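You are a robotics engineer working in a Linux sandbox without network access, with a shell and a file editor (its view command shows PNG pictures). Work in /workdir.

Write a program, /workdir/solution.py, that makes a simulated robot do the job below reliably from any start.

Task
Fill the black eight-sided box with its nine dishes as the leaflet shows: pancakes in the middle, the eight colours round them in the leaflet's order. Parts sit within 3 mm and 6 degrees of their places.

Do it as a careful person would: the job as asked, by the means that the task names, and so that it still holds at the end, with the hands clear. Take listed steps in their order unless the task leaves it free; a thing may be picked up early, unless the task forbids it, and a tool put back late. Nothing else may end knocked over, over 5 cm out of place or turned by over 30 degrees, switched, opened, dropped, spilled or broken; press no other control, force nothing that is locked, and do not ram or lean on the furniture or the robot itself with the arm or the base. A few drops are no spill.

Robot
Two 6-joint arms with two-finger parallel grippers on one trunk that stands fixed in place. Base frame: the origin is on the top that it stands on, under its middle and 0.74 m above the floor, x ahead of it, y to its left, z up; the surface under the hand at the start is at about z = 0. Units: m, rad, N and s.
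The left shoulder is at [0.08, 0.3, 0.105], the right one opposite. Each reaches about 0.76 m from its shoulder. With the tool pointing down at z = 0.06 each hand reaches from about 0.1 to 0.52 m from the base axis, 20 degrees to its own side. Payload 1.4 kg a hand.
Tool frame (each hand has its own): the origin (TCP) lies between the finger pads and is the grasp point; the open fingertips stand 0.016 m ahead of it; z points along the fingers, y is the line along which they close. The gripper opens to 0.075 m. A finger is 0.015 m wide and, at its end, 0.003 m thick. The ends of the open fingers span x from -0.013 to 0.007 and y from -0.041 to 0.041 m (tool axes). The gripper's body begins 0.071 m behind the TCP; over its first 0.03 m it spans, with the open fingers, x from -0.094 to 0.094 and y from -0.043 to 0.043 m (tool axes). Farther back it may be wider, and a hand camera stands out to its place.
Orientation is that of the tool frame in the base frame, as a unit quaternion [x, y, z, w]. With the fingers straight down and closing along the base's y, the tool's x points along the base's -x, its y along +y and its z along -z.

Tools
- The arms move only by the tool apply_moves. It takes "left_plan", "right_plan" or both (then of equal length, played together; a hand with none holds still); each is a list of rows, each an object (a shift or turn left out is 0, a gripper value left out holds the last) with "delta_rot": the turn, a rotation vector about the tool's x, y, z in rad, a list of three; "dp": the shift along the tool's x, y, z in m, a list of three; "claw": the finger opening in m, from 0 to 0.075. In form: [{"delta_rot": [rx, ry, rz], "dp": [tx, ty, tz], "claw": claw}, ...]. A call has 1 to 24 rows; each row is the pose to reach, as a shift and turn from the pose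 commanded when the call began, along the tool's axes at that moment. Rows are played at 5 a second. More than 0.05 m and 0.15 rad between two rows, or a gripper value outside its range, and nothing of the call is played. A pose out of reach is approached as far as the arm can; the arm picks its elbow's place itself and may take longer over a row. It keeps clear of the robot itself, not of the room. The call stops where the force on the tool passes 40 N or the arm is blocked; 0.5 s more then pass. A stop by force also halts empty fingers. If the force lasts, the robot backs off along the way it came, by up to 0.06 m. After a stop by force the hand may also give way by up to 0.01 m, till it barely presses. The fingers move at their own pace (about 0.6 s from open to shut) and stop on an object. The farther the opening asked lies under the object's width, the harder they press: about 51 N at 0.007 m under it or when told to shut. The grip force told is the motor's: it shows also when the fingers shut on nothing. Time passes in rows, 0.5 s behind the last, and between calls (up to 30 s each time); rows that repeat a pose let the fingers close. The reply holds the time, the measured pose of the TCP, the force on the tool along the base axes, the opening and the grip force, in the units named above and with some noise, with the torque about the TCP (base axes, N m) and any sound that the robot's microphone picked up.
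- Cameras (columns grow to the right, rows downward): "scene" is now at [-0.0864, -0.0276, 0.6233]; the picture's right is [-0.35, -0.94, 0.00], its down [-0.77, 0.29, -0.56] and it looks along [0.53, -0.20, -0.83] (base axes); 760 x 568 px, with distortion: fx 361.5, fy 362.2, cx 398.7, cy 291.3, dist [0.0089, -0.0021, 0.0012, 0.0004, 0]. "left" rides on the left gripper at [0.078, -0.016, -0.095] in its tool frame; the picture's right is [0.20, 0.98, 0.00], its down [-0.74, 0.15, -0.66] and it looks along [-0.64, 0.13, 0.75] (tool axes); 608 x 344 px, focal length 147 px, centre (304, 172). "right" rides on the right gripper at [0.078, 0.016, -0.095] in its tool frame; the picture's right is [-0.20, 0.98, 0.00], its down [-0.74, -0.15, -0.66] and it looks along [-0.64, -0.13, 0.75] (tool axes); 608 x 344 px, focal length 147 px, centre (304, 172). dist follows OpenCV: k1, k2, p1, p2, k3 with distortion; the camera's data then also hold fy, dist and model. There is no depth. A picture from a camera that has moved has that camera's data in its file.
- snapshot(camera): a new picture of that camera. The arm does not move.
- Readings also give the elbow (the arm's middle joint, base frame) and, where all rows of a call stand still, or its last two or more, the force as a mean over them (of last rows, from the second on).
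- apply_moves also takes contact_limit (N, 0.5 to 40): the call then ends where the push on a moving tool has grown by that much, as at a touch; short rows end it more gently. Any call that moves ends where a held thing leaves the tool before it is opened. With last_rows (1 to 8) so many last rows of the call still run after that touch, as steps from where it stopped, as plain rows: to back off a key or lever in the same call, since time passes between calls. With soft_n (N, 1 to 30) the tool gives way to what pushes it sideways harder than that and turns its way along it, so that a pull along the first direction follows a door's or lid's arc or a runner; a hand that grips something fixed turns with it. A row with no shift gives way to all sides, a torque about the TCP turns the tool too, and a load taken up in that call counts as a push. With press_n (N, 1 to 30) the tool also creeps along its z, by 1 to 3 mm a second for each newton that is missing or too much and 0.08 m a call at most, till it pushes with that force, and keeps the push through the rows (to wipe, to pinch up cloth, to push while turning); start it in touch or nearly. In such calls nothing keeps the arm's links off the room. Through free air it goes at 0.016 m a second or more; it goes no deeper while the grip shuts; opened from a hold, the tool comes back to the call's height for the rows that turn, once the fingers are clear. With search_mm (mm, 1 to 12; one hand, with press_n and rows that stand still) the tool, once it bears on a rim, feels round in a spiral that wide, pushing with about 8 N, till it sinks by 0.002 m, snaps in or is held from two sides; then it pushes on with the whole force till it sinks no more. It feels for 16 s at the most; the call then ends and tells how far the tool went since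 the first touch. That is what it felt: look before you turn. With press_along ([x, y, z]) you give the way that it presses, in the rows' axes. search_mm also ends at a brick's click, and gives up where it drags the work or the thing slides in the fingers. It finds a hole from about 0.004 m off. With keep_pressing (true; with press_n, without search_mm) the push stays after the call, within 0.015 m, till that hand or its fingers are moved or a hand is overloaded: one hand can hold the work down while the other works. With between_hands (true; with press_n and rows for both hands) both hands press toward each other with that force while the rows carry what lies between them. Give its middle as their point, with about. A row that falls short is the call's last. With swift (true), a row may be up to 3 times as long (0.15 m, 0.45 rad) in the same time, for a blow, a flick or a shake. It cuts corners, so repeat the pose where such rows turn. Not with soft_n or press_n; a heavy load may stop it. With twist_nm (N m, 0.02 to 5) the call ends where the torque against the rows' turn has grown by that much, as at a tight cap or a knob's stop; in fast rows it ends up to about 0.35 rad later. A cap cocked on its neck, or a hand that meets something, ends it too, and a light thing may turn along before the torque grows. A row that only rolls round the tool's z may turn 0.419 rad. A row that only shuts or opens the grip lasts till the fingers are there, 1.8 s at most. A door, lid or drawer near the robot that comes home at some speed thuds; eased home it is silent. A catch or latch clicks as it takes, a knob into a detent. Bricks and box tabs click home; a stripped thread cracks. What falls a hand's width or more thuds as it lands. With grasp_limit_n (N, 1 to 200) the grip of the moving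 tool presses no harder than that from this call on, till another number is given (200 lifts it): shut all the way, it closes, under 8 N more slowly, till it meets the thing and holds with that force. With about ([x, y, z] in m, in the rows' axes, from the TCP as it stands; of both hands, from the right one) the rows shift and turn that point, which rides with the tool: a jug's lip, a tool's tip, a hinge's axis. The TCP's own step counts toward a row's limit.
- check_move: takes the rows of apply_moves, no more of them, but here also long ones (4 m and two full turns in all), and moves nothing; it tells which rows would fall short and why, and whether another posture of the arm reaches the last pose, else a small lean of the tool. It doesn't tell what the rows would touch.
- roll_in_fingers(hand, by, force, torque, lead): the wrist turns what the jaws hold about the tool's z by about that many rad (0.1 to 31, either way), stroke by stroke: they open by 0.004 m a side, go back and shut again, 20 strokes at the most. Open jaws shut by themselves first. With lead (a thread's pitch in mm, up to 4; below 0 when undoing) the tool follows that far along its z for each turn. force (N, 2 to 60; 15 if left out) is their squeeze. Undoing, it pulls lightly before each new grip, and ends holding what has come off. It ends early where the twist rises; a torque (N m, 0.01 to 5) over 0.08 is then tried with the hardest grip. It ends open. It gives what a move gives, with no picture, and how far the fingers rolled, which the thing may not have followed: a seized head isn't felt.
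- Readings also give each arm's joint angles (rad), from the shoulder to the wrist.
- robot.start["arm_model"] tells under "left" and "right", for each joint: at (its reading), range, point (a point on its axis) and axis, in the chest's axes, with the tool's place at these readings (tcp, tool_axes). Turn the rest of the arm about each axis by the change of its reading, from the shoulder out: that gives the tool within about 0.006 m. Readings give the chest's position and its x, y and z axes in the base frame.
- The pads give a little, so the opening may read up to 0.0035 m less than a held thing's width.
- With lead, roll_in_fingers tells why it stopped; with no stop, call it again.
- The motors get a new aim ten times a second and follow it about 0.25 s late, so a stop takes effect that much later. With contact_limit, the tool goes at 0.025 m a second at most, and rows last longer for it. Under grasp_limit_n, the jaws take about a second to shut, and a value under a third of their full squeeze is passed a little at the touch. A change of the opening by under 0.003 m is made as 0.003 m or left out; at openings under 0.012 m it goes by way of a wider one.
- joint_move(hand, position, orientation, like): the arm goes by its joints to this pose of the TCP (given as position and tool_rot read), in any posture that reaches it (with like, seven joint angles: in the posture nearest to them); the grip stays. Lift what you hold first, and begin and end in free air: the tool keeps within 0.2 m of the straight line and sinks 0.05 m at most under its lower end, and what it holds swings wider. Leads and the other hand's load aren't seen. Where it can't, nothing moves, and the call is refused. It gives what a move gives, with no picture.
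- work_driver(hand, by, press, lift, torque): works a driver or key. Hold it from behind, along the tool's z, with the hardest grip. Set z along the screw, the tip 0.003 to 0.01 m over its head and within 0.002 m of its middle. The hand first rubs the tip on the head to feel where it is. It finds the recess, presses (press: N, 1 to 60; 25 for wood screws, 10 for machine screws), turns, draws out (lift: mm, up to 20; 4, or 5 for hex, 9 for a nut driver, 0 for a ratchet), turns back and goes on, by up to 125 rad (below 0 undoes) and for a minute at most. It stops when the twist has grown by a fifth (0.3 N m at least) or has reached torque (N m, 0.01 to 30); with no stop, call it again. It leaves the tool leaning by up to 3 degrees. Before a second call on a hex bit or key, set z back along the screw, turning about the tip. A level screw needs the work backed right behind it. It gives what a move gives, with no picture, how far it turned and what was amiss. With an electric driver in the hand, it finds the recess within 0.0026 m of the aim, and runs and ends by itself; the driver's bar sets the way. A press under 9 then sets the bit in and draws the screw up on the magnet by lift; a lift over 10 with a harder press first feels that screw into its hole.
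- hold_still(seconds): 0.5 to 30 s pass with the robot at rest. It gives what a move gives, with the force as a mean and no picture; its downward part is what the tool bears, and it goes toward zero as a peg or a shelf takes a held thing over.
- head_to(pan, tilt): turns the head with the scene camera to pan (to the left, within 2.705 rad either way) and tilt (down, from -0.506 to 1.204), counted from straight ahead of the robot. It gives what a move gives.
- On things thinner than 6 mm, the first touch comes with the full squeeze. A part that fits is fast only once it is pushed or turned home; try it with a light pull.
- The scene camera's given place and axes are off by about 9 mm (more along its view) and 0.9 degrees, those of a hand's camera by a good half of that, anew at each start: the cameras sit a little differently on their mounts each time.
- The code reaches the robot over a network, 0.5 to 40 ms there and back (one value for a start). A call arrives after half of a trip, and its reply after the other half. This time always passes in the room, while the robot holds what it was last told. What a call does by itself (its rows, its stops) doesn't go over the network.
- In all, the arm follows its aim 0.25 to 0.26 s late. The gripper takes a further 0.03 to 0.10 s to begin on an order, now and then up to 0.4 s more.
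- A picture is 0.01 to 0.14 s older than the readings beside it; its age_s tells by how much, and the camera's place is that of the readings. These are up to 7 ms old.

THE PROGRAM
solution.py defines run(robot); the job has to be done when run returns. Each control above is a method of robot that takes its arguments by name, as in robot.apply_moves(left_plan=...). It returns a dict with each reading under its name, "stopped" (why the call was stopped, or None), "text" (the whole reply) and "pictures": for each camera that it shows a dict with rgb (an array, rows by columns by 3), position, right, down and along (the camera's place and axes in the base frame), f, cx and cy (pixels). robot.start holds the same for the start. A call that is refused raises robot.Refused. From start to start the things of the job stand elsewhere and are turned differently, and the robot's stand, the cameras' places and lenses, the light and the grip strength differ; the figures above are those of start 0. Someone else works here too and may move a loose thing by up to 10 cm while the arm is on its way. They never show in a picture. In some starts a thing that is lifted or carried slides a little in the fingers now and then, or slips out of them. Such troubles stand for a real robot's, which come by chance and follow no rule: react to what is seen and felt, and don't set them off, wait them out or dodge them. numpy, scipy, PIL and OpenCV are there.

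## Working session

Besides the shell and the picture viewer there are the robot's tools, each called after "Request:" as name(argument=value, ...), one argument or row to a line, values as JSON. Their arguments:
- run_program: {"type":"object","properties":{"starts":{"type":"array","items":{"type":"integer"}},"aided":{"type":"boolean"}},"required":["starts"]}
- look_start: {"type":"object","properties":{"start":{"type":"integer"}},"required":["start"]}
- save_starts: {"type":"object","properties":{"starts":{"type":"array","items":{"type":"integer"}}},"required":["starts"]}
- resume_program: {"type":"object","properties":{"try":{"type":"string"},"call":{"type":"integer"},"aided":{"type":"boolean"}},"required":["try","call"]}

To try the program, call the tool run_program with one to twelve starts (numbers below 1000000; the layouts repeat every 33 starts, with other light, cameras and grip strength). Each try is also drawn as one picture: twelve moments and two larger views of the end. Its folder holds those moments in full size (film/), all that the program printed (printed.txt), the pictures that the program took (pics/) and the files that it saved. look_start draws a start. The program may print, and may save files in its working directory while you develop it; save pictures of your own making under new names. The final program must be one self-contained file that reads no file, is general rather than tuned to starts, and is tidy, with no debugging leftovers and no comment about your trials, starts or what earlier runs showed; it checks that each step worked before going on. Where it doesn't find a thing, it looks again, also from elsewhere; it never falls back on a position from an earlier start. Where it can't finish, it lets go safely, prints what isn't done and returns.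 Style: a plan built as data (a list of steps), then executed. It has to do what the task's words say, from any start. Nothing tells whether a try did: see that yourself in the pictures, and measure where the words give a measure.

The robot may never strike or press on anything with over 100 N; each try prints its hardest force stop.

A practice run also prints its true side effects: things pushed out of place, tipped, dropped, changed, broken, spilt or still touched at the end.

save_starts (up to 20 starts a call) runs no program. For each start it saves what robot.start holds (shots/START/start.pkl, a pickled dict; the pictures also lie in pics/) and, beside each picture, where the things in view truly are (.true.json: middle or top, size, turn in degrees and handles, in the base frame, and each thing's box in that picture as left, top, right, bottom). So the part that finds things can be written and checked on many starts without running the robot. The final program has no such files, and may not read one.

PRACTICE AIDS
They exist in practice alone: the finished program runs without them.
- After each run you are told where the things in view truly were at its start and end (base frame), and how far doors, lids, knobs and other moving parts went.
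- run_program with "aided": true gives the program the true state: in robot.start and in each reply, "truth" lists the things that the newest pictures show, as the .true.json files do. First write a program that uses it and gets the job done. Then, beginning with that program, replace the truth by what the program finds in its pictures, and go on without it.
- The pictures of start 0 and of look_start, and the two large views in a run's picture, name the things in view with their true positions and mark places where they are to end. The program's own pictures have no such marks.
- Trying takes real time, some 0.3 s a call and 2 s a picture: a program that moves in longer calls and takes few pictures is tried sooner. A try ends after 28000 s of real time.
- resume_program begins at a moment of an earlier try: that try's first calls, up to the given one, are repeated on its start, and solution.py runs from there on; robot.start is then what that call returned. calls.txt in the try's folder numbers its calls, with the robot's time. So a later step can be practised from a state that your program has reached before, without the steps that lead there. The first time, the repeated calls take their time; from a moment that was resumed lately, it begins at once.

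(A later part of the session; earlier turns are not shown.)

```bash
cd /workdir && cat src/d_arm.py src/z_debug.py
```

```text
# ---------------------------------------------------------------- arms

DOWN = np.diag([-1.0, 1.0, -1.0, 1.0])


class Arm:
    """Brings a tool to true poses.

    The joints stick and trail their aims. So each aim leads by the lag that the joint has shown,
    and last errors are trimmed with as few joints as will do.
    """
    LAG = np.array([3.5, 9, 8, 4, 6, 5]) / 1000
    SCATTER = np.array([2, 3, 3, 2, 2.5, 2.5]) / 1000
    SUBSETS = [list(s) for n in range(1, 7) for s in itertools.combinations(range(6), n)]

    def __init__(self, robot, world, hand):
        self.robot, self.world, self.hand, self.chain = robot, world, hand, world.chain[hand]
        self.lag = {1: self.LAG.copy(), -1: -self.LAG}
        self.aim, self.claw = None, OPEN

    @property
    def joints(self):
        return self.world.joints[self.hand]

    def tool(self):
        return self.world.where(self.hand)

    def read(self, reply):
        q = np.array(reply[self.hand + '_joint angles'])[Chain.JOINTS]
        T, J = self.chain.forward(q)
        miss = at(inv(T), reply[self.hand + '_position'])
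        self.world.moved(self.hand, q + J[:3].T @ np.linalg.solve(J[:3] @ J[:3].T + 0.003 * np.eye(3), miss))
        self.world.width[self.hand] = reply[self.hand + '_width']

    def solve(self, T, margin=0.08):
        """The joint readings at which the tool truly has this pose, or None."""
        base, offsets, wrist, play = (self.world.value[self.hand, part] for part in ('base', 'offsets', 'wrist', 'play'))
        T = inv(base) @ T @ inv(wrist @ play)
        bearing, distance = self.chain.polar(T)
        roll, sign = wrap(bearing - yaw_of(T @ DOWN)), self.chain.axes[0, 2]
        if not 0.1 < distance < 0.53 or abs(roll) > 2.3:
            return None
        q = self.chain.inverse(T, np.array([sign * bearing, 0.5, 1.4, 1.2, np.pi / 2, sign * roll]))
        if q is None:
            return None
        q = q - offsets
        room = np.minimum(q - self.chain.limits[:, 0], self.chain.limits[:, 1] - q).min()
        return q if room > margin and q[2] + offsets[2] > 0.27 + margin else None

    def play(self, aims):
        """Send joint aims as rows. After a stop the commanded pose is unknown and is set afresh."""
        for first in range(0, len(aims), 24):
            part = np.clip(aims[first:first + 24], self.chain.limits[:, 0] + 0.005, self.chain.limits[:, 1] - 0.005)
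            back = inv(self.chain.forward(self.aim)[0])
            rows = [twist(back @ self.chain.forward(aim)[0]) for aim in part]
            rows = [{'dp': row[:3].tolist(), 'delta_rot': row[3:].tolist(), 'claw': self.claw} for row in rows]
            reply = self.robot.apply_moves(**{self.hand + '_plan': rows})
            self.read(reply)
            self.aim = part[-1]
            if reply['stopped'] or np.abs(self.aim - self.joints).max() > 0.08:
                self.aim = None
                raise Trouble(f"the {self.hand} arm stopped: {reply['stopped'] or 'it fell short'}")

    def ready(self):
        if self.aim is None:
            T = raised(self.chain.forward(self.joints)[0], 0.002)
            like = np.insert(self.joints, 2, 0.0).tolist()
            turned = Rotation.from_matrix(T[:3, :3]).as_quat().tolist()
            self.read(self.robot.joint_move(hand=self.hand, position=T[:3, 3].tolist(), orientation=turned, like=like))
            self.aim = self.chain.inverse(T, self.joints)

    def lead(self, q, way):
        return q + np.where(way > 0, self.lag[1], self.lag[-1])

    def move(self, aims, way):
        """Play aims, and learn the lag of the joints that went the given way."""
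        before = self.joints
        self.play(aims + aims[-1:] * 2)
        for sign, lag in self.lag.items():
            went = (sign * way > 0) & (sign * (self.joints - before) > 0.003)
            lag[went] += 0.15 * np.clip(self.aim - self.joints - lag, -0.006, 0.006)[went]

    def go(self, T, pace=0.03):
        """Go to a pose in a straight line that bends round the arm's base, at so many m a row."""
        self.ready()
        start, end = self.joints, self.solve(T, 0.02)
        if end is None:
            raise Trouble(f'the {self.hand} arm does not reach')
        A, B = self.chain.forward(start)[0], self.chain.forward(end)[0]
        nearest = min(self.chain.polar(A)[1], self.chain.polar(B)[1], 0.22)
        size = np.linalg.norm(B[:3, 3] - A[:3, 3]) / pace, np.abs(end - start).sum() / (4.5 * pace)
        shares = np.linspace(0, 1, int(1.25 * max(size)) + 2)[1:]
        aims, aim, last, way = [], self.aim, start, np.zeros(6)
        for share in shares - 0.25 * np.sin(2 * np.pi * shares) / (2 * np.pi):
            q = start + share * (end - start)
            C = pose(self.chain.forward(q)[0][:3, :3], A[:3, 3] + share * (B[:3, 3] - A[:3, 3]))
            bearing, distance = self.chain.polar(C)
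            C[:2, 3] += max(0, nearest - distance) * np.array([np.cos(bearing), np.sin(bearing)])
            straight = self.chain.inverse(C, q)
            q = q if straight is None else straight
            way = np.where(np.abs(q - last) > 0.002, q - last, way)
            last = np.where(np.abs(q - last) > 0.002, q, last)
            aim = np.where(way != 0, self.lead(q, way), aim)
            aims.append(aim)
        self.move(aims, way)

    def miss(self, T, point):
        """The tool's error against a pose, and its rates, as shifts of a dish about this point."""
        tool = self.world.estimate(self.hand)
        weights = np.array([1, 1, 0.6, 0.025, 0.025, 0.04])
        rates = adjoint(inv(point)) @ tool.rates[:, self.world.rows[self.hand, 'offsets']]
        return weights * twist(inv(tool.pose @ point) @ T @ point), weights[:, None] * rates

    def trim(self, T, point, tolerance, tries=6):
        """Nudge joints till the readings put the tool at this pose. Tells if it had to move."""
        self.ready()
        for attempt in range(tries):
            error, J = self.miss(T, point)
            if np.linalg.norm(error) < tolerance:
                return attempt > 0
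            scatter = (J * J).sum(0) * self.SCATTER ** 2
            best, step = np.inf, None
            for subset in self.SUBSETS:
                change = np.linalg.lstsq(J[:, subset], error, rcond=None)[0]
                change = np.sign(change) * np.maximum(np.abs(change), 0.003)
                cost = np.sum((error - J[:, subset] @ change) ** 2) + scatter[subset].sum()
                if cost < best:
                    best, step = cost, np.zeros(6)
                    step[subset] = change
            step *= min(1, 0.04 / np.abs(step).max())
            aim = self.lead(self.joints + step, step)
            stuck = (np.sign(step) * (aim - self.aim) < 0.002) & (np.abs(self.aim - self.joints) < 0.025)
            aim = np.where(stuck, self.aim + 0.002 * np.sign(step), aim)
            self.move([np.where(step != 0, aim, self.aim)], step)
        return True

    def grip(self, claw, rows=4):
        """Set the fingers' opening, and tell what it has become."""
        self.ready()
        self.claw = claw
        self.play([self.aim] * rows)
        return self.world.width[self.hand]




# ---------------------------------------------------------------- development only
import pickle, time, traceback
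np.set_printoptions(precision=2, suppress=True, linewidth=200)
LOG, TRUTH, COUNT = [], {}, dict(calls=0, pics=0, t=0.0)
TRUE_NAMES = {'eight-sided lacquer box': 'box', 'tray of five dishes': 'left tray', 'tray of four dishes': 'right tray'}


def note(*words):
    LOG.append(('note', '[%d %.0fs] ' % (COUNT['calls'], COUNT['t']) + ' '.join(map(str, words))))


class Spy:
    def __init__(self, robot):
        self.robot, self.start, self.Refused = robot, robot.start, robot.Refused

    def __getattr__(self, name):
        def call(**kw):
            COUNT['calls'] += 1
            reply = getattr(self.robot, name)(**kw)
            COUNT['t'] = reply.get('t', COUNT['t'])
            COUNT['pics'] += name == 'snapshot'
            TRUTH.clear()
            for t in reply.get('truth') or []:
                TRUTH[TRUE_NAMES.get(t['name'], t['name'].replace(' dish', ''))] = t
            if reply.get('stopped'):
                note('STOPPED', reply['stopped'], '|', reply.get('text', '')[:300])
            LOG.append(('call', COUNT['calls'], name, kw, {k: v for k, v in reply.items() if k not in ('pictures', 'text')}))
            return reply
        return call


def wrap_method(cls, name, after=None, before=None):
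    inner = getattr(cls, name)
    def outer(self, *a, **kw):
        memo = before(self, *a, **kw) if before else None
        out = inner(self, *a, **kw)
        if after:
            after(self, memo, out, *a, **kw)
        return out
    setattr(cls, name, outer)


def state(w):
    return dict(value=dict(w.value), carrier=dict(w.carrier), lost=set(w.lost), joints=dict(w.joints), width=dict(w.width), cov=w.cov.astype(np.float32))


FITS = []
plain_fit = fit
def fit(*a, **kw):
    FITS[:] = [plain_fit(*a, **kw)] + FITS[:2]
    return FITS[0]


def before_measure(w, camera, name, found):
    noise = np.linalg.inv(found.information) + np.diag(w.floor(name) ** 2)
    guess, J = w.seen_from(camera, name)
    miss = twist(inv(guess) @ found.pose) + found.rest
    chi = miss @ np.linalg.solve(J @ w.cov @ J.T + noise, miss)
    if chi > 30 and name in SHAPES:
        note('  UPSET', name, w.carrier[name], 'q %.2f chi %.0f' % (found.quality, chi), miss * [1e3, 1e3, 1e3, 57, 57, 57])
    LOG.append(('measure', COUNT['calls'], camera, name, found.quality, chi, miss, np.sqrt(np.diag(noise)), found.length))


def after_observe(w, memo, out, view, camera, wanted=(), most=4):
    LOG.append(('seen', COUNT['calls'], camera, {n: w.where(n) for n in w.known() + list(HANDS)}, dict(TRUTH), out, dict(w.carrier)))


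wrap_method(World, 'measure', before=before_measure)
wrap_method(World, 'track', after=lambda w, m, out, view, camera, name, *a, **kw: out or note('  no fit', camera, name, ['%.2f' % f.quality for f in FITS[:3 if a and a[0] else 1]], '%.0f' % FITS[0].length))
wrap_method(World, 'observe', after_observe, lambda w, view, camera, wanted=(), most=4: LOG.append(('state', COUNT['calls'], camera, wanted, state(w))))
wrap_method(World, 'search', after=lambda w, m, out, view, camera: note('search', camera, 'still lost', sorted(w.lost)))
wrap_method(Arm, 'move', before=lambda a, aims, way: (a.joints, a.aim), after=lambda a, m, out, aims, way: LOG.append(('move', COUNT['calls'], a.hand, m[0], m[1], np.array(aims), way, a.joints)))
wrap_method(Job, 'steer', before=lambda *a, **kw: COUNT['calls'], after=lambda j, m, out, hand, goal, point, tol, *a, **kw: note('  steer %.1f/%.1f' % (out * 1e3, tol * 1e3), j.arms[hand].miss(goal(), point())[0] * 1e3, 'calls', COUNT['calls'] - m))
wrap_method(Job, 'pick', before=lambda j, name, hand, grasp: note('PICK', name, hand, 'lean %.0f' % np.degrees(lean_of(grasp @ DOWN)), 'at', j.world.where(name)[:3, 3] * 1e3))
wrap_method(Job, 'lower', before=lambda j, name, hand, target, stages: note('LOWER', name, j.world.in_box(target(0)), target(0)[:2, 3] * 1e3, 'in hand', twist(inv(grasps(SHAPES[name])[0]) @ inv(j.world.value[name]))[:3] * 1e3, 'lean %.1f' % np.degrees(lean_of(j.world.value[name] @ DOWN))))
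wrap_method(World, 'lose', before=lambda w, *names: names and note('  LOSE', names))
wrap_method(Arm, 'grip', after=lambda a, m, out, *x: note('  grip', a.claw, out))
wrap_method(Job, 'release', after=lambda j, m, out, name, hand: note('RELEASED', name, j.world.carrier[name], np.array(j.planner.error(name)) * [1e3, 1e3, 57.3], j.planner.seated(name)))
wrap_method(Job, 'calibrate', after=lambda j, m, out, hand, over: note('CAL', hand, 'offsets', j.world.value[hand, 'offsets'] * 1e3, 'base', twist(j.world.value[hand, 'base']) * 1e3, 'mount', twist(inv(j.world.mount[hand]) @ j.world.value[hand, 'mount']) * 1e3))
plain_init = Trouble.__init__
def noisy_init(self, *a):
    note('TROUBLE', *a)
    plain_init(self, *a)
Trouble.__init__ = noisy_init
plain_run = run


def run(robot):
    t0, c0 = time.time(), time.process_time()
    LOG.append(('start', robot.start))
    try:
        plain_run(Spy(robot))
    except Exception:
        note(traceback.format_exc())
        print(traceback.format_exc()[-150:])
    print(COUNT, 'real %.0f cpu %.0f' % (time.time() - t0, time.process_time() - c0), 'troubles', sum('TROUBLE' in e[1] for e in LOG if e[0] == 'note'))
    open('notes.txt', 'w').write('\n'.join(e[1] for e in LOG if e[0] == 'note') + '\n')
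    pickle.dump(LOG, open('log.pkl', 'wb'))
```

```bash
cd /workdir && cat src/e_job.py
```

```text
# ---------------------------------------------------------------- the job

# The leaflet's steps. The dishes of one step may go in any order.
PLAN = [
    ('survey', ()),
    ('fill', ('red pepper', 'red cabbage', 'beef', 'carrot')),
    ('fill', ('black mushroom', 'radish', 'egg yolk', 'cucumber')),
    ('check', RING),
    ('fill', ('pancake',)),
    ('check', DISHES),
]

# Places to look from, and to wait at: bearing and distance from the arm's base, and the hand's roll.
OUTLOOKS = [(-35, 0.27, 0), (-10, 0.3, 80), (20, 0.26, 0), (55, 0.28, 0), (35, 0.33, -80), (-50, 0.3, -60)]
REST = {'left': (10, 0.3, 0), 'right': (-25, 0.28, 0)}


@lru_cache(maxsize=None)
def grasps(shape):
    """Tool poses in a dish's frame that close across two parallel walls, the upright ones first.

    The fingers stand a little off the middle, so that their slanted backs clear the next dish in the box.
    """
    yaws = np.arange(0, 2 * np.pi, min(shape.period, np.pi)) + np.pi / 2
    tips = [flat(z=shape.top - GRIP_DEPTH, yaw=yaw) @ DOWN for yaw in yaws]
    return [tip @ flat(aside) @ pose(turn([0, -np.radians(tilt), 0])) @ flat(*-FINGERTIP)
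            for tilt, aside in ((0, 0.004), (8, 0.002), (15, 0.0)) for tip in tips]


def finger_prints(tool, claw, top):
    """The outlines of both fingers as far as they reach below this height."""
    rise = np.clip(top - at(tool, FINGERTIP)[2], 0, 0.03)
    back, thick = -0.0035 - rise, 0.003 + 0.18 * rise
    corners = np.array([[0.0075, 0], [0.0075, thick], [back, thick], [back, 0]]) + [0, claw / 2]
    return [footprint(corners * [1, side], tool, FINGERTIP[2] - rise / 2) for side in (1, -1)]


def carried(T):
    return raised(T, CARRY_HEIGHT - min(T[2, 3], CARRY_HEIGHT - 0.02))


class Planner:
    """Chooses how to take each dish and where to put it."""

    def __init__(self, world, arms):
        self.world, self.arms = world, arms

    def first_cell(self):
        """Which cell is the carrot's: the far one, unless the dishes in the box say otherwise."""
        votes = [round(-yaw_of(self.world.where('box')) / BOX.period) % 8]
        for index, name in enumerate(RING):
            if name in self.world.known() and self.world.carrier[name] == 'box':
                T = self.world.value[name]
                cell = round(yaw_of(T) / BOX.period)
                if np.linalg.norm((inv(flat(yaw=cell * BOX.period)) @ T)[:2, 3] - [CELL_RADIUS, 0]) < 0.006:
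                    votes += [(cell + index) % 8] * 2
        return np.bincount(votes).argmax()

    def cell(self, name, out=0.0):
        """A dish's place in the table's frame, or a place so much farther out."""
        floor = self.world.where('box') @ flat(z=BOX_FLOOR)
        if name == 'pancake':
            return floor
        return floor @ flat(yaw=(self.first_cell() - RING.index(name)) * BOX.period) @ flat(CELL_RADIUS + out)

    def error(self, name):
        """How far a dish is from its place: level shift, height, and turn."""
        off = inv(self.cell(name)) @ self.world.where(name)
        return np.hypot(*off[:2, 3]), abs(off[2, 3]), max(abs(wrap(yaw_of(off), SHAPES[name].period)), lean_of(off))

    def seated(self, name):
        if name not in self.world.known() or self.world.carrier[name] != 'box':
            return False
        return np.all(self.error(name) < np.array([0.002, 0.002, np.radians(4)]))

    def obstacles(self, name):
        """The outlines and heights of the box and of the standing dishes other than this one."""
        names = [n for n in self.world.known(('box',) + DISHES) if n != name and self.world.carrier[n] not in HANDS]
        return [(self.world.outline(n), self.world.where(n)[2, 3] + SHAPES[n].top) for n in names]

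    @staticmethod
    def opening(tool, obstacles):
        """The widest opening at which the fingers stand clear of the obstacles, or None."""
        near = [(o, top) for o, top in obstacles
                if top > at(tool, FINGERTIP)[2] - 0.001 and outside(o, tool[:2, 3]) < 0.07]
        for claw, room in ((OPEN, 0.004), (0.069, 0.003), (0.064, 0.001)):
            if all(gap(finger, o) > room for o, top in near for finger in finger_prints(tool, claw, top)):
                return claw
        return None

    def feasible(self, hand, T, grasp, obstacles, margin=0.08):
        """Whether a hand can take or leave a dish at this pose with this grasp."""
        reaches = all(self.arms[hand].solve(place @ grasp, margin) is not None for place in (carried(T), T))
        return reaches and self.opening(T @ grasp, obstacles) is not None

    def strain(self, hand, tool):
        """Orders grasps by their lean, and then by the wrist's roll."""
        roll = wrap(self.arms[hand].chain.polar(tool)[0] - yaw_of(tool @ DOWN))
        return 30 * lean_of(tool @ DOWN) + abs(roll)

    def seating(self, name, grasp, margin=0.08):
        """The turn about the upright with which the right hand can seat a dish held so, or None."""
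        cell, obstacles = self.cell(name), self.obstacles(name)
        turns = [flat(yaw=yaw) for yaw in np.arange(0, 2 * np.pi - 0.01, SHAPES[name].period)]
        turns.sort(key=lambda T: self.strain('right', cell @ T @ grasp))
        return next((T for T in turns if self.feasible('right', cell @ T, grasp, obstacles, margin)), None)

    def spots(self, name):
        """Free poses for a dish on the trays: roomy ones near it and well in reach come first."""
        shape, here, obstacles, found = SHAPES[name], self.world.where(name), self.obstacles(name), []
        for floor in self.world.tray_floors():
            grid = np.mgrid[-0.12:0.12:0.006, -0.12:0.12:0.006].reshape(2, -1).T + floor.mean(0)
            grid = grid[outside(floor, grid) < -0.02]
            stretch = np.linalg.norm(grid - self.arms['right'].chain.points[0, :2], axis=1)
            effort = np.linalg.norm(grid - here[:2, 3], axis=1) + 3 * np.maximum(np.abs(stretch - 0.27) - 0.1, 0)
            for yaw in np.arange(0, shape.period, np.pi / 12):
                own = footprint(shape.outline, flat(yaw=yaw))
                room = 0.003 - outside(floor, grid[:, None] + own).max(1, initial=-1)
                for outline, _ in obstacles:
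                    room = np.minimum(room, gap(own, outline, grid))
                cost = effort - 20 * np.minimum(room, 0.012)
                found += [(cost[i], *grid[i], yaw) for i in np.nonzero((room > 0.005) & (stretch < 0.46))[0]]
        found.sort()
        return (flat(x, y, TRAY_FLOOR, yaw) for _, x, y, yaw in found[:300] + found[300::11])

    def stopovers(self, name):
        """The spots from which the right hand can take a dish on to its cell."""
        obstacles = self.obstacles(name)
        onward = [g for g in grasps(SHAPES[name]) if self.seating(name, g) is not None]
        return (spot for spot in (self.spots(name) if onward else ())
                if any(self.strain('right', spot @ g) < 1.8 and self.feasible('right', spot, g, obstacles) for g in onward))

    def takes(self, name, hand):
        """The grasps with which a hand can take a dish where it is, the easiest first."""
        obstacles, here = self.obstacles(name), self.world.where(name)
        found = [g for g in grasps(SHAPES[name]) if self.feasible(hand, here, g, obstacles)]
        return sorted(found, key=lambda g: self.strain(hand, here @ g))

    def direct(self, name):
        """A hand and a grasp that take a dish straight to its cell, or None."""
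        return next((('right', g) for g in self.takes(name, 'right') if self.seating(name, g) is not None), None)

    def relay(self, name):
        """A hand and a grasp that take a dish to a stopover, or None."""
        obstacles = self.obstacles(name)
        for hand in reversed(HANDS):
            takes = self.takes(name, hand)
            for spot in self.stopovers(name) if takes else ():
                for grasp in takes:
                    if self.feasible(hand, spot, grasp, obstacles):
                        return hand, grasp
        return None

    def spot_for(self, name, hand, grasp):
        """Where to put down a dish that is held so: at a stopover if there is one."""
        obstacles = self.obstacles(name)
        spots = itertools.chain(self.stopovers(name), self.spots(name))
        return next((spot for spot in spots if self.feasible(hand, spot, grasp, obstacles, 0.05)), None)


class Job:
    def __init__(self, robot):
        self.robot, self.world = robot, World(robot.start)
        self.arms = {hand: Arm(robot, self.world, hand) for hand in HANDS}
        self.planner = Planner(self.world, self.arms)
        self.calibrated, self.view = set(), None

    # ---- moving about

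    def outlook(self, hand, bearing, distance, roll, height=0.125):
        """A pose high over the table, leaning as little as the arm allows."""
        arm = self.arms[hand]
        frame = flat(*arm.chain.points[0, :2], 0, np.radians(bearing)) @ flat(distance, 0, height)
        poses = (frame @ pose(turn([0, -lean, 0])) @ flat(yaw=np.radians(roll)) @ DOWN for lean in (0, 0.15, 0.3, 0.45))
        return next(T for T in poses if arm.solve(T) is not None)

    def overlook(self, hand, name, aside=0.0, out=0.0, roll=0.0):
        """Bring a hand high over a thing."""
        bearing, distance = self.arms[hand].chain.polar(self.world.where(name))
        self.travel(hand, self.outlook(hand, np.degrees(bearing) + aside, np.clip(distance + out, 0.22, 0.36), roll))

    def held(self, hand):
        return next((name for name in self.world.known(DISHES) if self.world.carrier[name] == hand), None)

    def rise(self, hand):
        """Lift the fingers, and what they hold, straight up over the dishes."""
        arm, name = self.arms[hand], self.held(hand)
        low = self.world.where(name)[2, 3] if name else at(arm.tool(), FINGERTIP)[2] - 0.02
        if low < CARRY_HEIGHT - 0.008:
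            poses = (raised(arm.tool(), share * (CARRY_HEIGHT - low)) for share in (1, 0.85, 0.7, 0.5))
            arm.go(next((T for T in poses if arm.solve(T, 0.02) is not None), arm.tool()), 0.012)

    def travel(self, hand, T):
        """Go over the dishes to a pose, with the other hand out of the way."""
        other = HANDS[hand == 'left']
        if np.linalg.norm(self.arms[other].tool()[:2, 3] - T[:2, 3]) < 0.3:
            self.rest(other)
        self.rise(hand)
        self.arms[hand].go(T)

    def rest(self, hand):
        self.rise(hand)
        self.arms[hand].go(self.outlook(hand, *REST[hand]))

    # ---- looking

    def look(self, camera, *wanted, most=4):
        self.view = View(self.robot.snapshot(camera=camera)['pictures'][camera])
        return self.world.observe(self.view, camera, wanted, most)

    def watch(self, hand, *wanted, most=4):
        """Take a picture that has to show the wanted things."""
        unseen = set(wanted) - self.look(hand, *wanted, most=most)
        if unseen:
            self.world.lose(*(name for name in unseen if self.world.carrier[name] not in HANDS))
            raise Trouble('lost sight of: ' + ', '.join(sorted(unseen)))

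    def scan(self, hand, *wanted):
        """Watch the wanted things, and see that what stands round them is still there."""
        before = set(self.world.lost)
        self.watch(hand, *wanted, most=len(SHAPES))
        if self.world.lost - before:
            self.world.search(self.view, hand)

    def calibrate(self, hand, over):
        """Learn the errors of an arm and its camera from views of the fingers and of known things."""
        for aside, out, roll, claw in ((0, 0.03, 0, OPEN), (10, -0.03, 70, 0.055), (-10, 0.03, -70, 0.03), (0, 0, 0, OPEN)):
            self.arms[hand].claw = claw
            self.overlook(hand, over, aside, out, roll)
            view = View(self.robot.snapshot(camera=hand)['pictures'][hand])
            fingers = self.world.track(view, hand, hand)
            if self.world.observe(view, hand, ('box', over), most=6) and fingers:
                self.calibrated.add(hand)
        if hand not in self.calibrated:
            raise Trouble(f'the {hand} camera shows nothing known')

    def find(self, *names):
        """Search for lost things from where the hands are, from above, and then from place to place."""
        def missing_after(camera):
            if self.world.lost & set(names):
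                self.look(camera)
                self.world.search(self.view, camera)
            return self.world.lost & set(names)

        if 'right' in self.calibrated and self.world.lost & set(names):
            self.rise('right')
            missing_after('right')
        for place in OUTLOOKS:
            if missing_after('scene'):
                self.travel('right', self.outlook('right', *place))
                if 'right' in self.calibrated:
                    missing_after('right')
        return not self.world.lost & set(names)

    def require(self, *names):
        if not self.find(*names):
            raise Trouble('cannot find: ' + ', '.join(sorted(self.world.lost & set(names))))

    # ---- handling a dish

    def steer(self, hand, goal, point, tolerance, wanted, pace=0.006, rounds=4):
        """Bring the tool to a pose that is reckoned anew from each picture. Tells the last error."""
        arm = self.arms[hand]
        arm.go(goal(), pace)
        error = np.linalg.norm(arm.miss(goal(), point())[0])
        for _ in range(rounds):
            if error < 0.005:
                arm.trim(goal(), point(), 0.8 * tolerance)
            self.watch(hand, *wanted)
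            error = np.linalg.norm(arm.miss(goal(), point())[0])
            if not tolerance < error < 0.005:
                break
        return error

    def pick(self, name, hand, grasp):
        arm, world, planner = self.arms[hand], self.world, self.planner
        arm.claw = planner.opening(world.where(name) @ grasp, planner.obstacles(name))
        self.travel(hand, carried(world.where(name)) @ grasp)
        planned = world.where(name)
        self.scan(hand, name)
        if not world.confirms(self.view, hand, name):
            world.lose(name)
            raise Trouble(f'the {name} is not where it was')
        if np.any(np.abs(twist(inv(planned) @ world.where(name))) > spread(8, 8)):
            raise Trouble(f'the {name} has moved')
        claw = planner.opening(world.where(name) @ grasp, planner.obstacles(name))
        if claw is None:
            raise Trouble(f'no room for the fingers at the {name}')
        arm.claw, room = claw, (claw - WEDGE_LENGTH) / 2
        for height, tolerance in ((GRIP_DEPTH + 0.007, 0.35 * room), (0.0, 0.0014)):
            error = self.steer(hand, lambda: raised(world.where(name), height) @ grasp, lambda: inv(grasp),
                               tolerance, [name], 0.012)
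            if error > max(0.7 * room, 0.003):
                raise Trouble(f'the fingers did not get round the {name}')
        width = arm.grip(SHUT, 5)
        if abs(width - HOLDING) > 0.004:
            arm.grip(claw)
            raise Trouble(f'the grip on the {name} reads {width * 1000:.0f} mm')
        if world.on_tray(name):
            world.vacated.append(world.outline(name))
        T = inv(arm.tool()) @ world.where(name)
        world.put(name, hand, pose(inv(grasp)[:3, :3], [T[0, 3], 0, T[2, 3]]), spread(0.8, 0.9))
        self.rise(hand)
        self.watch(hand, name)

    def lower(self, name, hand, target, stages):
        """Carry the held dish over a target and let it down by stages: height, way outwards, tolerance."""
        world = self.world
        wanted = [name, 'box'] if world.in_box(target(0)) else [name]
        self.travel(hand, carried(target(stages[0][1])) @ inv(world.value[name]))
        self.scan(hand, *wanted)
        own = footprint(SHAPES[name].outline, target(0), SHAPES[name].top)
        for other in world.known(DISHES):
            if other != name and gap(own, world.outline(other)) < -0.003:
                raise Trouble(f'the {other} is in the way of the {name}')
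        for height, out, tolerance in stages:
            world.loosen(name, spread(0.2, 0.4))
            error = self.steer(hand, lambda: raised(target(out), height) @ inv(world.value[name]),
                               lambda: world.value[name], tolerance, wanted, rounds=4 if height > 0.005 else 2)
            if error > max(2 * tolerance, 0.0025):
                raise Trouble(f'the {name} does not go down')

    def release(self, name, hand):
        arm, world = self.arms[hand], self.world
        T = world.where(name)
        arm.grip(0.065)
        world.stand(name, T, spread(1, 0.25, 1.5, 0.4))
        self.rise(hand)
        if world.carrier[name] == 'box':
            world.loosen('box', spread(0.5, 0, 0.4, 0))
        self.watch(hand, name)

    def set_aside(self, name, hand):
        spot = self.planner.spot_for(name, hand, inv(self.world.value[name]))
        if spot is None:
            raise Trouble(f'no room to put down the {name}')
        self.lower(name, hand, lambda out: spot, [(0.012, 0, 0.002), (0.001, 0, 0.0015)])
        self.release(name, hand)

    def deliver(self, name, hand):
        """Seat the held dish, or put it down where it can be taken in a way that allows that."""
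        turned = self.planner.seating(name, inv(self.world.value[name]), 0.04) if hand == 'right' else None
        if turned is None:
            return self.set_aside(name, hand)
        stages = [(WEDGE_TOP + 0.002, 0.003, 0.0012), (BOX_TOP - BOX_FLOOR + 0.001, -0.0004, 0.001), (0.0013, 0, 0.0012)]
        self.lower(name, hand, lambda out: self.planner.cell(name, out) @ turned, stages)
        return self.release(name, hand)

    def advance(self, names):
        """Take the next step towards the box with one of these dishes."""
        self.require('box')
        for hand in HANDS:
            if self.held(hand):
                return self.deliver(self.held(hand), hand)
        self.require(*names)
        self.find(*(name for name in self.world.lost if name in self.world.value))
        waiting = [name for name in names if not self.planner.seated(name)]
        moves = ((name, choose(name)) for choose in (self.planner.direct, self.planner.relay) for name in waiting)
        for name, (hand, grasp) in (move for move in moves if move[1]):
            return self.pick(name, hand, grasp) if hand in self.calibrated else self.calibrate(hand, name)
        for name in waiting:
            self.overlook('right', name)
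            self.scan('right')
        if waiting:
            raise Trouble('no way to the box for: ' + ', '.join(waiting))

    def recover(self):
        """Note what the fingers have lost, and lift both hands clear."""
        for hand, arm in self.arms.items():
            name = self.held(hand)
            if name and arm.grip(SHUT) < HOLDING - 0.008:
                self.world.lose(name)
                arm.claw = 0.065
            self.rise(hand)

    # ---- the plan's steps

    def survey(self, _):
        self.require('box')
        self.calibrate('right', 'box')
        self.find(*SHAPES)

    def fill(self, names):
        setbacks = 0
        for _ in range(16 * len(names)):
            if all(self.planner.seated(name) for name in names):
                return
            try:
                self.advance(names)
            except (Trouble, self.robot.Refused):
                setbacks += 1
                if setbacks > 8:
                    raise
                self.recover()
        raise Trouble('too many tries')

    def check(self, names):
        """Look at the whole box afresh, and put right what is not in its place."""
        self.require('box')
        self.overlook('right', 'box')
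        for name in self.world.known(names):
            self.world.loosen(name, spread(1, 0.5, 1.5, 0.3))
        self.world.lose(*set(names) - self.look('right', 'box', *names))
        self.fill(names)


def run(robot):
    job = Job(robot)
    for step, names in PLAN:
        getattr(job, step)(names)
    job.rest('right')
```

```bash
cd /workdir; cat tmp/verdict.py tmp/lib.py tmp/show.py tmp/moves.py; ls runs/008_start13; cat runs/008_start13/notes.txt | head -150
```

```text
# summary of runs from their notes
import sys,glob,re
for r in sorted(glob.glob('runs/%s_*'%sys.argv[1]),key=lambda r:int(r.split('start')[1])):
    try: N=open(r+'/notes.txt').read().split('\n')
    except Exception: print(r,'no notes');continue
    print(r,'picks',sum('PICK' in l for l in N),'nofit',sum('no fit' in l for l in N),N[-2][:60] if len(N)>1 else '')
    for l in N:
        if re.search('TROUBLE|UPSET|STOPPED|LOSE|Error',l): print('    ',l[:150])
import sys,os,pickle,json,time; os.chdir('/workdir')
exec(open('kin.py').read()); exec(open('edge.py').read())
np.set_printoptions(precision=2,suppress=True,linewidth=220)
def rz(a): return rodr(np.array([0,0,a]))
def draw(view,E,scale=3,w=None,crop=None):
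    im=cv2.resize(np.clip(view.rgb*1.3,0,255).astype(np.uint8),None,fx=scale,fy=scale,interpolation=cv2.INTER_CUBIC)
    for i,m in enumerate(E.mid):
        c=(0,255,255) if w is None else (int(255*(1-min(1,w[i]/15))),int(255*min(1,w[i]/15)),255)
        cv2.circle(im,tuple(np.round(((m+.5)*scale-.5)*16).astype(int)),14,c,-1,cv2.LINE_AA,4)
    if crop: im=im[crop[1]*scale:crop[3]*scale,crop[0]*scale:crop[2]*scale]
    return im
def save(name,im): cv2.imwrite('tmp/'+name+'.png',im[...,::-1])
# finger: vertices in finger frame (inner face y=0, back towards +y)
FP=np.array([0.0018,0.016, 0.0045,0.008, 0.030,-0.048, 0.0022,0.0085,-0.004,0.026,0.024,-0.040,0.022,0.008])
def finger_shape(p,counts=None):
    tip=[p[0],0,p[1]];sh=[p[2],0,p[3]];base=[p[4],0,p[5]]
    k=(p[4]-p[2])/(p[5]-p[3])
    def xat(z): return p[2]+k*(z-p[3])
    tipb=[p[0],p[6],p[1]]; knee=[xat(p[8]),p[7],p[8]]; heel=[xat(p[11]),p[10],p[11]]
    ed=[];m=np.array([-1,1,1])
    for s in (np.ones(3),m):
        ed+=[(np.array(a)*s,np.array(b)*s,g) for a,b,g in [(tip,sh,1),(sh,base,1),(tipb,knee,1),(knee,heel,1),(tip,tipb,1)]]
    ed+=[(np.array(tip),np.array(tip)*m,1)]
    A=np.array([tip,tipb,sh,knee,[knee[0],0,knee[2]]]);B=np.array([knee,[knee[0],0,knee[2]],heel,base,[base[0],heel[1]+.002,base[2]]])
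    return Shape(ed,[np.vstack([A,A*m]),np.vstack([B,B*m])],piece=0.003,counts=counts)
def fingers(w): return [pose(p=[0,w/2,0]),pose(rz(np.pi),[0,-w/2,0])]
def nominal(h):
    s=1 if h=='right' else -1
    return pose(Rot.from_matrix([[-0.2032*s,-0.7386,-0.6428],[0.9791,-0.1532*s,-0.1334*s],[0,-0.6566,0.7543]]).as_matrix(),[0.078,0.0162*s,-0.095])
def slide(E,pick,reach):
    M=E.matches(pick,reach*1.42); n=(M.shape[1]-1)//2
    g=np.arange(-reach,reach+.01,0.75); D=np.stack(np.meshgrid(g,g),-1).reshape(-1,2)
    idx=np.clip(np.round(E.normal[pick]@D.T/0.75).astype(int)+n,0,2*n)
    w=E.gain[pick]*np.minimum(E.size[pick],5)
    sc=w@np.take_along_axis(M,idx,1)/w.sum()
    return D[sc.argmax()],sc.max()
def peaks(E,pick,reach):
    M=E.matches(pick,reach); n=(M.shape[1]-1)//2; s=0.75*np.arange(-n,n+1)
    k=(M*(1-0.3*(s/reach)**2)).argmax(1)
    return s[k],M[np.arange(len(M)),k]*E.gain[pick]
def robust(J,s,w,prior,off,scale):
    d=np.zeros(J.shape[1])
    for _ in range(5):
        ww=w/(1+((s-J@d)/scale)**2)
        H=(J.T*ww)@J
        d=np.linalg.solve(H+prior,J.T@(ww*s)-prior@off)
    return d,H,ww
FP=np.array([2.5,-8,14.5,-48.5,5,3,3,6,-10,23,-49,23,-3.0,14.0])*1e-3
def finger_shape(p,side,counts=None):
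    ax,bx,bz,cx,dx,t,kx,ky,kz,hy,hz,gy,mx,az=p
    m=np.array([1,side,1])
    A,M,B,C,D=[ax,0,az],[mx,0,0.016],[bx,0,bz],[cx,0,-0.037],[dx,0,-0.056]
    xat=lambda z: ax+(dx-ax)*(z-az)/(-0.056-az)
    A2,Kn,H,G=[ax,t,az],[xat(kz),ky,kz],[xat(hz),hy,hz],[dx,gy,-0.056]
    ed=[(A,M,1),(M,B,1),(B,C,1),(A,D,1),(A,A2,1),(A2,Kn,1),(Kn,H,1)]
    ed+=[(H,G,1 if side>0 else 0),(G,D,1 if side>0 else 0)]
    far=[bx+(cx-bx)*(kz-bz)/(-0.037-bz),0,kz];K0=[Kn[0],0,kz]
    s1=np.array([A,M,B,A2,Kn,K0,far,[far[0],0.003,kz]]);s2=np.array([Kn,K0,far,H,G,D,C,[cx,0.012,-0.037],[-0.06,0,-0.056],[-0.06,0.02,-0.056]])
    return Shape([(np.array(a)*m,np.array(b)*m,g) for a,b,g in ed],[s1*m,s2*m],piece=0.003,counts=counts)
def fingers(w): return [pose(p=[0,w/2,0]),pose(p=[0,-w/2,0])]
def block(lo,hi): return np.array([[x,y,z] for x in (lo[0],hi[0]) for y in (lo[1],hi[1]) for z in (lo[2],hi[2])])
PALM=Shape([([0,0,-.07],[0,0.004,-.07],0)],[block([-0.09,-0.062,-0.2],[0.003,0.062,-0.060])])
FP=np.array([6.4,-12,9,-43,7,2.3,5.9,-14,19,-52,21,-4,15.5,-62,0,0])*1e-3
def finger_shape(p,side,counts=None,near=True):
    ax,bx,bz,cx,dx,t,ky,kz,hy,hz,gy,mx,az,dz,kx,hx=p
    m=np.array([1,side,1])
    A,M,B,C,D=[ax,0,az],[mx,0,0.016],[bx,0,bz],[cx,0,-0.037],[dx,0,dz]
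    xat=lambda z: ax+(dx-ax)*(z-az)/(dz-az)
    A2,Kn,H,G=[ax,t,az],[xat(kz)+kx,ky,kz],[xat(hz)+hx,hy,hz],[dx+hx,gy,dz]
    ed=[(A,M,1),(M,B,1),(B,C,1),(A,D,1),(A,A2,1),(A2,Kn,1),(Kn,H,1)]
    ed+=[(H,G,1 if near else 0),(G,D,1 if near else 0)]
    far=[bx+(cx-bx)*(kz-bz)/(-0.037-bz),0,kz];K0=[xat(kz),0,kz]
    s1=np.array([A,M,B,A2,Kn,K0,far,[far[0],0.003,kz],[mx,t,0.016]]);s2=np.array([Kn,K0,far,[far[0],0.003,kz],H,G,D,C,[cx,0.008,-0.037],[-0.06,0,dz],[-0.06,0.012,dz]])
    S=Shape([(np.array(a)*m,np.array(b)*m,g) for a,b,g in ed],[s1*m,s2*m],piece=0.003,counts=counts)
    return S
PALM=Shape([([0,0,-.07],[0,0.004,-.07],0)],[block([-0.09,-0.062,-0.2],[0.003,0.062,-0.066])])
FP=np.array([6.1,-16,2.5,-42.2,13,2.6,5.5,-15,20.2,-57,19.8,-4,15.7,-64.3,0.9,-0.2,0,0,0])*1e-3
def finger_shape(p,side,counts=None,near=True):
    ax,bx,bz,cx,dx,t,ky,kz,hy,hz,gy,mx,az,dz,kx,hx,y0,y1,y2=p
    m=np.array([1,side,1])
    A,M,B,C,D=[ax,y0,az],[mx,y0,0.016],[bx,y0+y2*.3,bz],[cx,y0+y2,-0.037],[dx,y0+y1,dz]
    xat=lambda z: ax+(dx-ax)*(z-az)/(dz-az)
    A2,Kn,H,G=[ax,t,az],[xat(kz)+kx,ky,kz],[xat(hz)+hx,hy,hz],[dx+hx,gy,dz]
    ed=[(A,M,1),(M,B,1),(B,C,1),(A,D,1),(A,A2,1),(A2,Kn,1),(Kn,H,1)]
    ed+=[(H,G,1 if near else 0),(G,D,1 if near else 0)]
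    mix=lambda a,b:np.add(a,np.subtract(b,a)*(kz-a[2])/(b[2]-a[2]))
    far=mix(B,C);K0=mix(A,D);up=np.array([0,0.002,0])
    s1=np.array([A,M,B,A2,Kn,K0,far,far+up,M+up]);s2=np.array([Kn,K0,far,far+up,H,G,D,C,C+3*up,[-0.06,y0+max(y1,y2),dz],[-0.06,0.012,dz]])
    return Shape([(np.array(a)*m,np.array(b)*m,g) for a,b,g in ed],[s1*m,s2*m],piece=0.003,counts=counts)
FP=np.load('tmp/fp.npy')
FING={h:[finger_shape(FP,s,None,(s>0)==(h=='right')) for s in (1,-1)] for h in ('left','right')}
def hand_bodies(h,Tt,w): return [(f,Tt@T) for f,T in zip(FING[h],fingers(w))]+[(PALM,Tt)]
def fit_mount(h,pics):
    m=np.zeros(6);prior=np.diag(1/np.array([.004,.004,.006]+[.006]*3)**2)
    for it in range(12):
        Tt=nudge(m)@inv(nominal(h));Js=[];ss=[];ws=[]
        for v,w in pics:
            E=Edges(v,hand_bodies(h,Tt,w));pk=E.owner<2;Js.append(E.rates(pk,np.eye(4)))
            if it==0: d,sc=slide(E,pk,12);s=E.normal@d;wt=np.ones(len(s))*.3;scale=5
            elif it<6: s,wt=peaks(E,pk,[0,6,5,4,3,2][it]);scale=[0,3,2,1.5,1,1][it]
            else: s,wt=E.shifts();scale=0.4
            ss.append(s);ws.append(wt/np.sqrt(len(pics))/3)
        m+=robust(np.vstack(Js),np.hstack(ss),np.hstack(ws),prior,m,scale)[0]
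    return inv(nudge(m)@inv(nominal(h)))
def fit_body(v,S,T,others,reach,sig,about_cam=False):
    T0=T.copy()
    for it in range(12):
        E=Edges(v,[(S,T)]+others); pk=E.owner==0
        if pk.sum()<20: return T0,0,None
        J=E.rates(pk,T)
        if it==0: d,sc=slide(E,pk,reach); s=E.normal[pk]@d; w=np.ones(len(s));scale=5
        elif it<6: s,w=peaks(E,pk,[0,9,6,4,3,2][it]);scale=[0,3,2,1.5,1,1][it]
        else: s,w=E.shifts();s=s[pk];w=w[pk];scale=0.4
        d,H,ww=robust(J,s,w,np.diag(1/np.array(sig)**2),twist(inv(T0)@T),scale)
        T=T@nudge(d)
    g=E.gain[pk]==1
    return T,np.mean(((np.abs(s)<0.6)&(w>2))[g]),H
exec(open('/workdir/tmp/new.py').read())
ims=[]
for arg in sys.argv[1:]:
    run,c=arg.split(':');run=glob.glob('runs/'+run.replace('_','_start'))[0];c=int(c);L=loadlog(run)
    e=next(e for e in L if e[0]=='state' and e[1]==c)
    w=restore(L,e);v=View(picture(run,c));B=w.bodies(e[2]);seen=w.observe(v,e[2],e[3]);print(c,e[3],seen,'blur %.2f'%v.blur)
    B.update(w.bodies(e[2]))
    sc=3 if len(sys.argv)<=3 else 2
    im=draw(v,list(B.values()),sc,gain=1.1) if e[2]!='scene' else draw(v,list(B.values()),2,gain=1.1)
    if e[2]!='scene': im=im[:sc*260,sc*90:sc*518]
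    else: im=cv2.resize(im,(sc*428,sc*260))
    ims.append(im)
if len(ims)<=2: save('a',np.vstack(ims))
else:
    if len(ims)%2: ims.append(ims[0]*0)
    save('a',np.vstack([np.hstack(ims[k:k+2]) for k in range(0,len(ims),2)]))
import sys,pickle,numpy as np
np.set_printoptions(precision=0,suppress=True,linewidth=200,formatter={'float':lambda x:'%4.0f'%x})
L=pickle.load(open(sys.argv[1]+'/log.pkl','rb'));a,b=int(sys.argv[2]),int(sys.argv[3])
for e in L:
    if e[0]=='move' and a<=e[1]<=b:
        _,c,h,q0,a0,aims,way,q1=e
        F=[x for x in L if x[0]=='call' and x[1]==c][0][4][h+'_force']
        print(c,len(aims),'way',way*1e3,'daim',(aims[-1]-a0)*1e3,'dq',(q1-q0)*1e3,'lag',(aims[-1]-q1)*1e3,np.array(F))
calls.txt
film
film.png
log.pkl
notes.txt
pics
printed.txt
solution.py
[1 0s] search scene still lost ['beef', 'carrot', 'radish', 'red cabbage', 'red pepper']
[11 29s] CAL right offsets [ -0.34  -0.91  -3.07 -11.94 -22.51 -26.8 ] base [ 1.01  1.26 -0.77 -5.45 -3.33 -1.13] mount [-4.59  4.31 -0.23  8.59 -6.42 -8.76]
[12 29s] search right still lost ['beef', 'radish']
[13 29s] search scene still lost ['beef', 'radish']
[15 42s] search right still lost ['radish']
[16 42s] search scene still lost ['radish']
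[18 54s] search right still lost ['radish']
[19 54s] search scene still lost ['radish']
[21 66s] search right still lost ['radish']
[22 66s] search scene still lost ['radish']
[24 74s] search right still lost ['radish']
[25 74s]   no fit scene pancake ['0.37'] 143
[25 74s] search scene still lost ['radish']
[27 88s] search right still lost ['radish']
[28 88s] search scene still lost ['radish']
[30 102s] search right still lost ['radish']
[30 102s] PICK red pepper right lean 0 at [ 421.66 -452.82    4.77]
[35 118s]   steer 1.2/3.4 [-0.48  1.06 -0.18 -0.02  0.   -0.11] calls 2
[38 121s]   steer 1.3/1.4 [-1.11  0.37  0.48 -0.01 -0.02 -0.17] calls 3
[39 123s]   grip 0.04 0.0542
[41 126s] LOWER red pepper True [ 298.92 -119.42] in hand [-3.13  0.33  0.91] lean 0.2
[51 145s]   steer 0.5/1.2 [ 0.1  -0.13 -0.13  0.34  0.06 -0.26] calls 7
[59 155s]   steer 0.5/1.0 [-0.17  0.36 -0.05  0.17  0.12  0.12] calls 8
[61 159s]   steer 0.9/1.2 [-0.06  0.77  0.28  0.01 -0.15  0.33] calls 2
[62 162s]   grip 0.065 0.0652
[64 165s] RELEASED red pepper box [1.66 0.16 0.51] True
[64 165s] PICK beef right lean 0 at [ 267.01 -457.05    4.97]
[69 176s]   steer 0.8/3.4 [ 0.21  0.68 -0.09  0.18 -0.12  0.16] calls 2
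[71 178s]   steer 0.9/1.4 [-0.57  0.45  0.57  0.16 -0.08 -0.09] calls 2
[72 180s]   grip 0.04 0.0542
[74 183s] LOWER beef True [ 283.67 -234.49] in hand [ 0.4  -0.    1.14] lean 0.5
[81 196s]   steer 1.0/1.2 [ 0.04 -0.34  0.9   0.03 -0.22 -0.2 ] calls 5
[93 212s]   steer 1.0/1.0 [ 0.69 -0.16  0.58 -0.33 -0.13 -0.19] calls 12
[95 215s]   steer 0.3/1.2 [-0.22 -0.05  0.18 -0.14  0.04  0.03] calls 2
[96 218s]   grip 0.065 0.0652
[98 221s] RELEASED beef box [0.96 0.07 0.11] True
[98 221s] PICK carrot right lean 0 at [ 406.49 -353.88    5.16]
[102 228s]   steer 2.0/3.4 [-2.    0.02 -0.32  0.02  0.08  0.26] calls 2
[109 235s]   steer 0.9/1.4 [-0.38 -0.8   0.22 -0.05  0.01  0.21] calls 7
[110 237s]   grip 0.04 0.0542
[112 240s] LOWER carrot True [ 348.52 -184.23] in hand [-0.59  0.2  -0.06] lean 0.2
[122 254s]   steer 1.0/1.2 [ 0.97 -0.18  0.1  -0.16  0.01 -0.11] calls 7
[132 264s]   steer 0.7/1.0 [ 0.52  0.36 -0.26 -0.25  0.1  -0.01] calls 10
[147 282s]   steer 3.4/1.2 [ 2.83  1.05 -1.56  0.08 -0.08  0.01] calls 15
[147 282s] TROUBLE the carrot does not go down
[148 284s]   grip 0.04 0.0542
[149 287s] LOWER carrot True [ 348.96 -184.11] in hand [-0.53  0.07  0.25] lean 0.7
[158 296s]   steer 1.2/1.2 [ 0.82  0.76  0.38 -0.04  0.13 -0.05] calls 7
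[173 312s]   steer 1.5/1.0 [ 1.34  0.17  0.52 -0.27  0.07 -0.15] calls 15
[188 330s]   steer 1.3/1.2 [ 0.18 -0.05  1.3   0.02 -0.12 -0.09] calls 15
[189 332s]   grip 0.065 0.0652
[191 335s] RELEASED carrot box [0.6  0.09 0.24] True
[191 335s] PICK red cabbage right lean 0 at [ 303.63 -368.66    4.94]
[195 343s]   steer 0.2/3.4 [-0.   -0.14 -0.13 -0.06  0.03 -0.05] calls 2
[197 345s]   steer 0.3/1.4 [ 0.01  0.23 -0.2  -0.03 -0.01  0.  ] calls 2
[198 347s]   grip 0.04 0.0542
[200 350s] LOWER red cabbage False [ 306.5  -387.95] in hand [1.53 0.1  1.47] lean 0.7
[207 364s]   steer 1.3/2.0 [1.12 0.47 0.4  0.08 0.05 0.29] calls 4
[211 368s]   steer 1.3/1.5 [ 1.23  0.23 -0.08 -0.02  0.11 -0.23] calls 4
[212 370s]   grip 0.065 0.0652
[214 373s] RELEASED red cabbage table [230.41   4.64 157.19] False
[214 373s] PICK red cabbage right lean 0 at [ 305.38 -388.48    5.09]
[219 385s]   steer 3.3/3.4 [-0.41  3.3  -0.24 -0.08  0.    0.23] calls 2
[226 391s]   steer 1.2/1.4 [-0.83  0.48  0.69 -0.28  0.08 -0.03] calls 7
[227 393s]   grip 0.04 0.0542
[229 396s] LOWER red cabbage True [ 233.74 -169.61] in hand [-3.09 -0.02  0.97] lean 0.4
[242 416s]   steer 1.2/1.2 [-0.4  -0.98  0.03  0.17 -0.48  0.13] calls 10
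[244 420s]   steer 0.9/1.0 [-0.9   0.02 -0.18 -0.02 -0.13 -0.05] calls 2
[246 423s]   steer 0.3/1.2 [ 0.01 -0.23 -0.11  0.09 -0.05 -0.13] calls 2
[247 426s]   grip 0.065 0.0652
[249 428s] RELEASED red cabbage box [0.79 0.09 0.19] True
[250 428s] search right still lost ['radish']
[251 428s] search scene still lost ['radish']
[254 443s] search right still lost ['radish']
[255 443s] search scene still lost ['radish']
[257 461s] search right still lost ['radish']
[258 461s] search scene still lost ['radish']
[260 476s] search right still lost ['radish']
[261 476s] search scene still lost ['radish']
[263 490s] search right still lost ['radish']
[264 490s] search scene still lost ['radish']
[266 505s] search right still lost ['radish']
[267 505s] search scene still lost ['radish']
[269 520s] search right still lost ['radish']
[269 520s] TROUBLE cannot find: radish
[270 520s] search right still lost ['radish']
[271 520s] search scene still lost ['radish']
[273 545s] search right still lost ['radish']
[274 545s] search scene still lost ['radish']
[276 562s] search right still lost ['radish']
[277 562s] search scene still lost ['radish']
[279 579s] search right still lost ['radish']
[280 579s] search scene still lost ['radish']
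[282 593s] search right still lost ['radish']
[283 593s] search scene still lost ['radish']
[285 608s] search right still lost ['radish']
[286 608s] search scene still lost ['radish']
[288 622s] search right still lost ['radish']
[288 622s] TROUBLE cannot find: radish
[289 622s] search right still lost ['radish']
[290 622s] search scene still lost ['radish']
[292 648s] search right still lost ['radish']
[293 648s] search scene still lost ['radish']
[295 668s] search right still lost ['radish']
[296 668s] search scene still lost ['radish']
[298 684s] search right still lost ['radish']
[299 684s] search scene still lost ['radish']
[301 699s] search right still lost ['radish']
[302 699s] search scene still lost ['radish']
[304 716s] search right still lost ['radish']
[305 716s] search scene still lost ['radish']
[307 733s] search right still lost ['radish']
[307 733s] TROUBLE cannot find: radish
[308 733s] search right still lost ['radish']
[309 733s] search scene still lost ['radish']
[311 767s] search right still lost ['radish']
[312 767s] search scene still lost ['radish']
[314 793s] search right still lost ['radish']
[315 793s] search scene still lost ['radish']
[317 813s] search right still lost ['radish']
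[318 813s] search scene still lost ['radish']
[320 830s] search right still lost ['radish']
[321 830s] search scene still lost ['radish']
[323 848s] search right still lost ['radish']
[324 848s] search scene still lost ['radish']
[326 864s] search right still lost ['radish']
[326 864s] TROUBLE cannot find: radish
[327 864s] search right still lost ['radish']
[328 864s] search scene still lost ['radish']
[330 896s] search right still lost ['radish']
[331 896s] search scene still lost ['radish']
[333 918s] search right still lost ['radish']
[334 918s] search scene still lost ['radish']
[336 938s] search right still lost ['radish']
[337 938s] search scene still lost ['radish']
[339 953s] search right still lost ['radish']
[340 953s] search scene still lost ['radish']
[342 970s] search right still lost ['radish']
[343 970s] search scene still lost ['radish']
[345 986s] search right still lost ['radish']
[345 986s] TROUBLE cannot find: radish
[346 986s] search right still lost ['radish']
[347 986s] search scene still lost ['radish']
[349 1014s] search right still lost ['radish']
[350 1014s] search scene still lost ['radish']
[352 1034s] search right still lost ['radish']
[353 1034s] search scene still lost ['radish']
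[355 1051s] search right still lost ['radish']
[356 1051s] search scene still lost ['radish']
[358 1065s] search right still lost ['radish']
```

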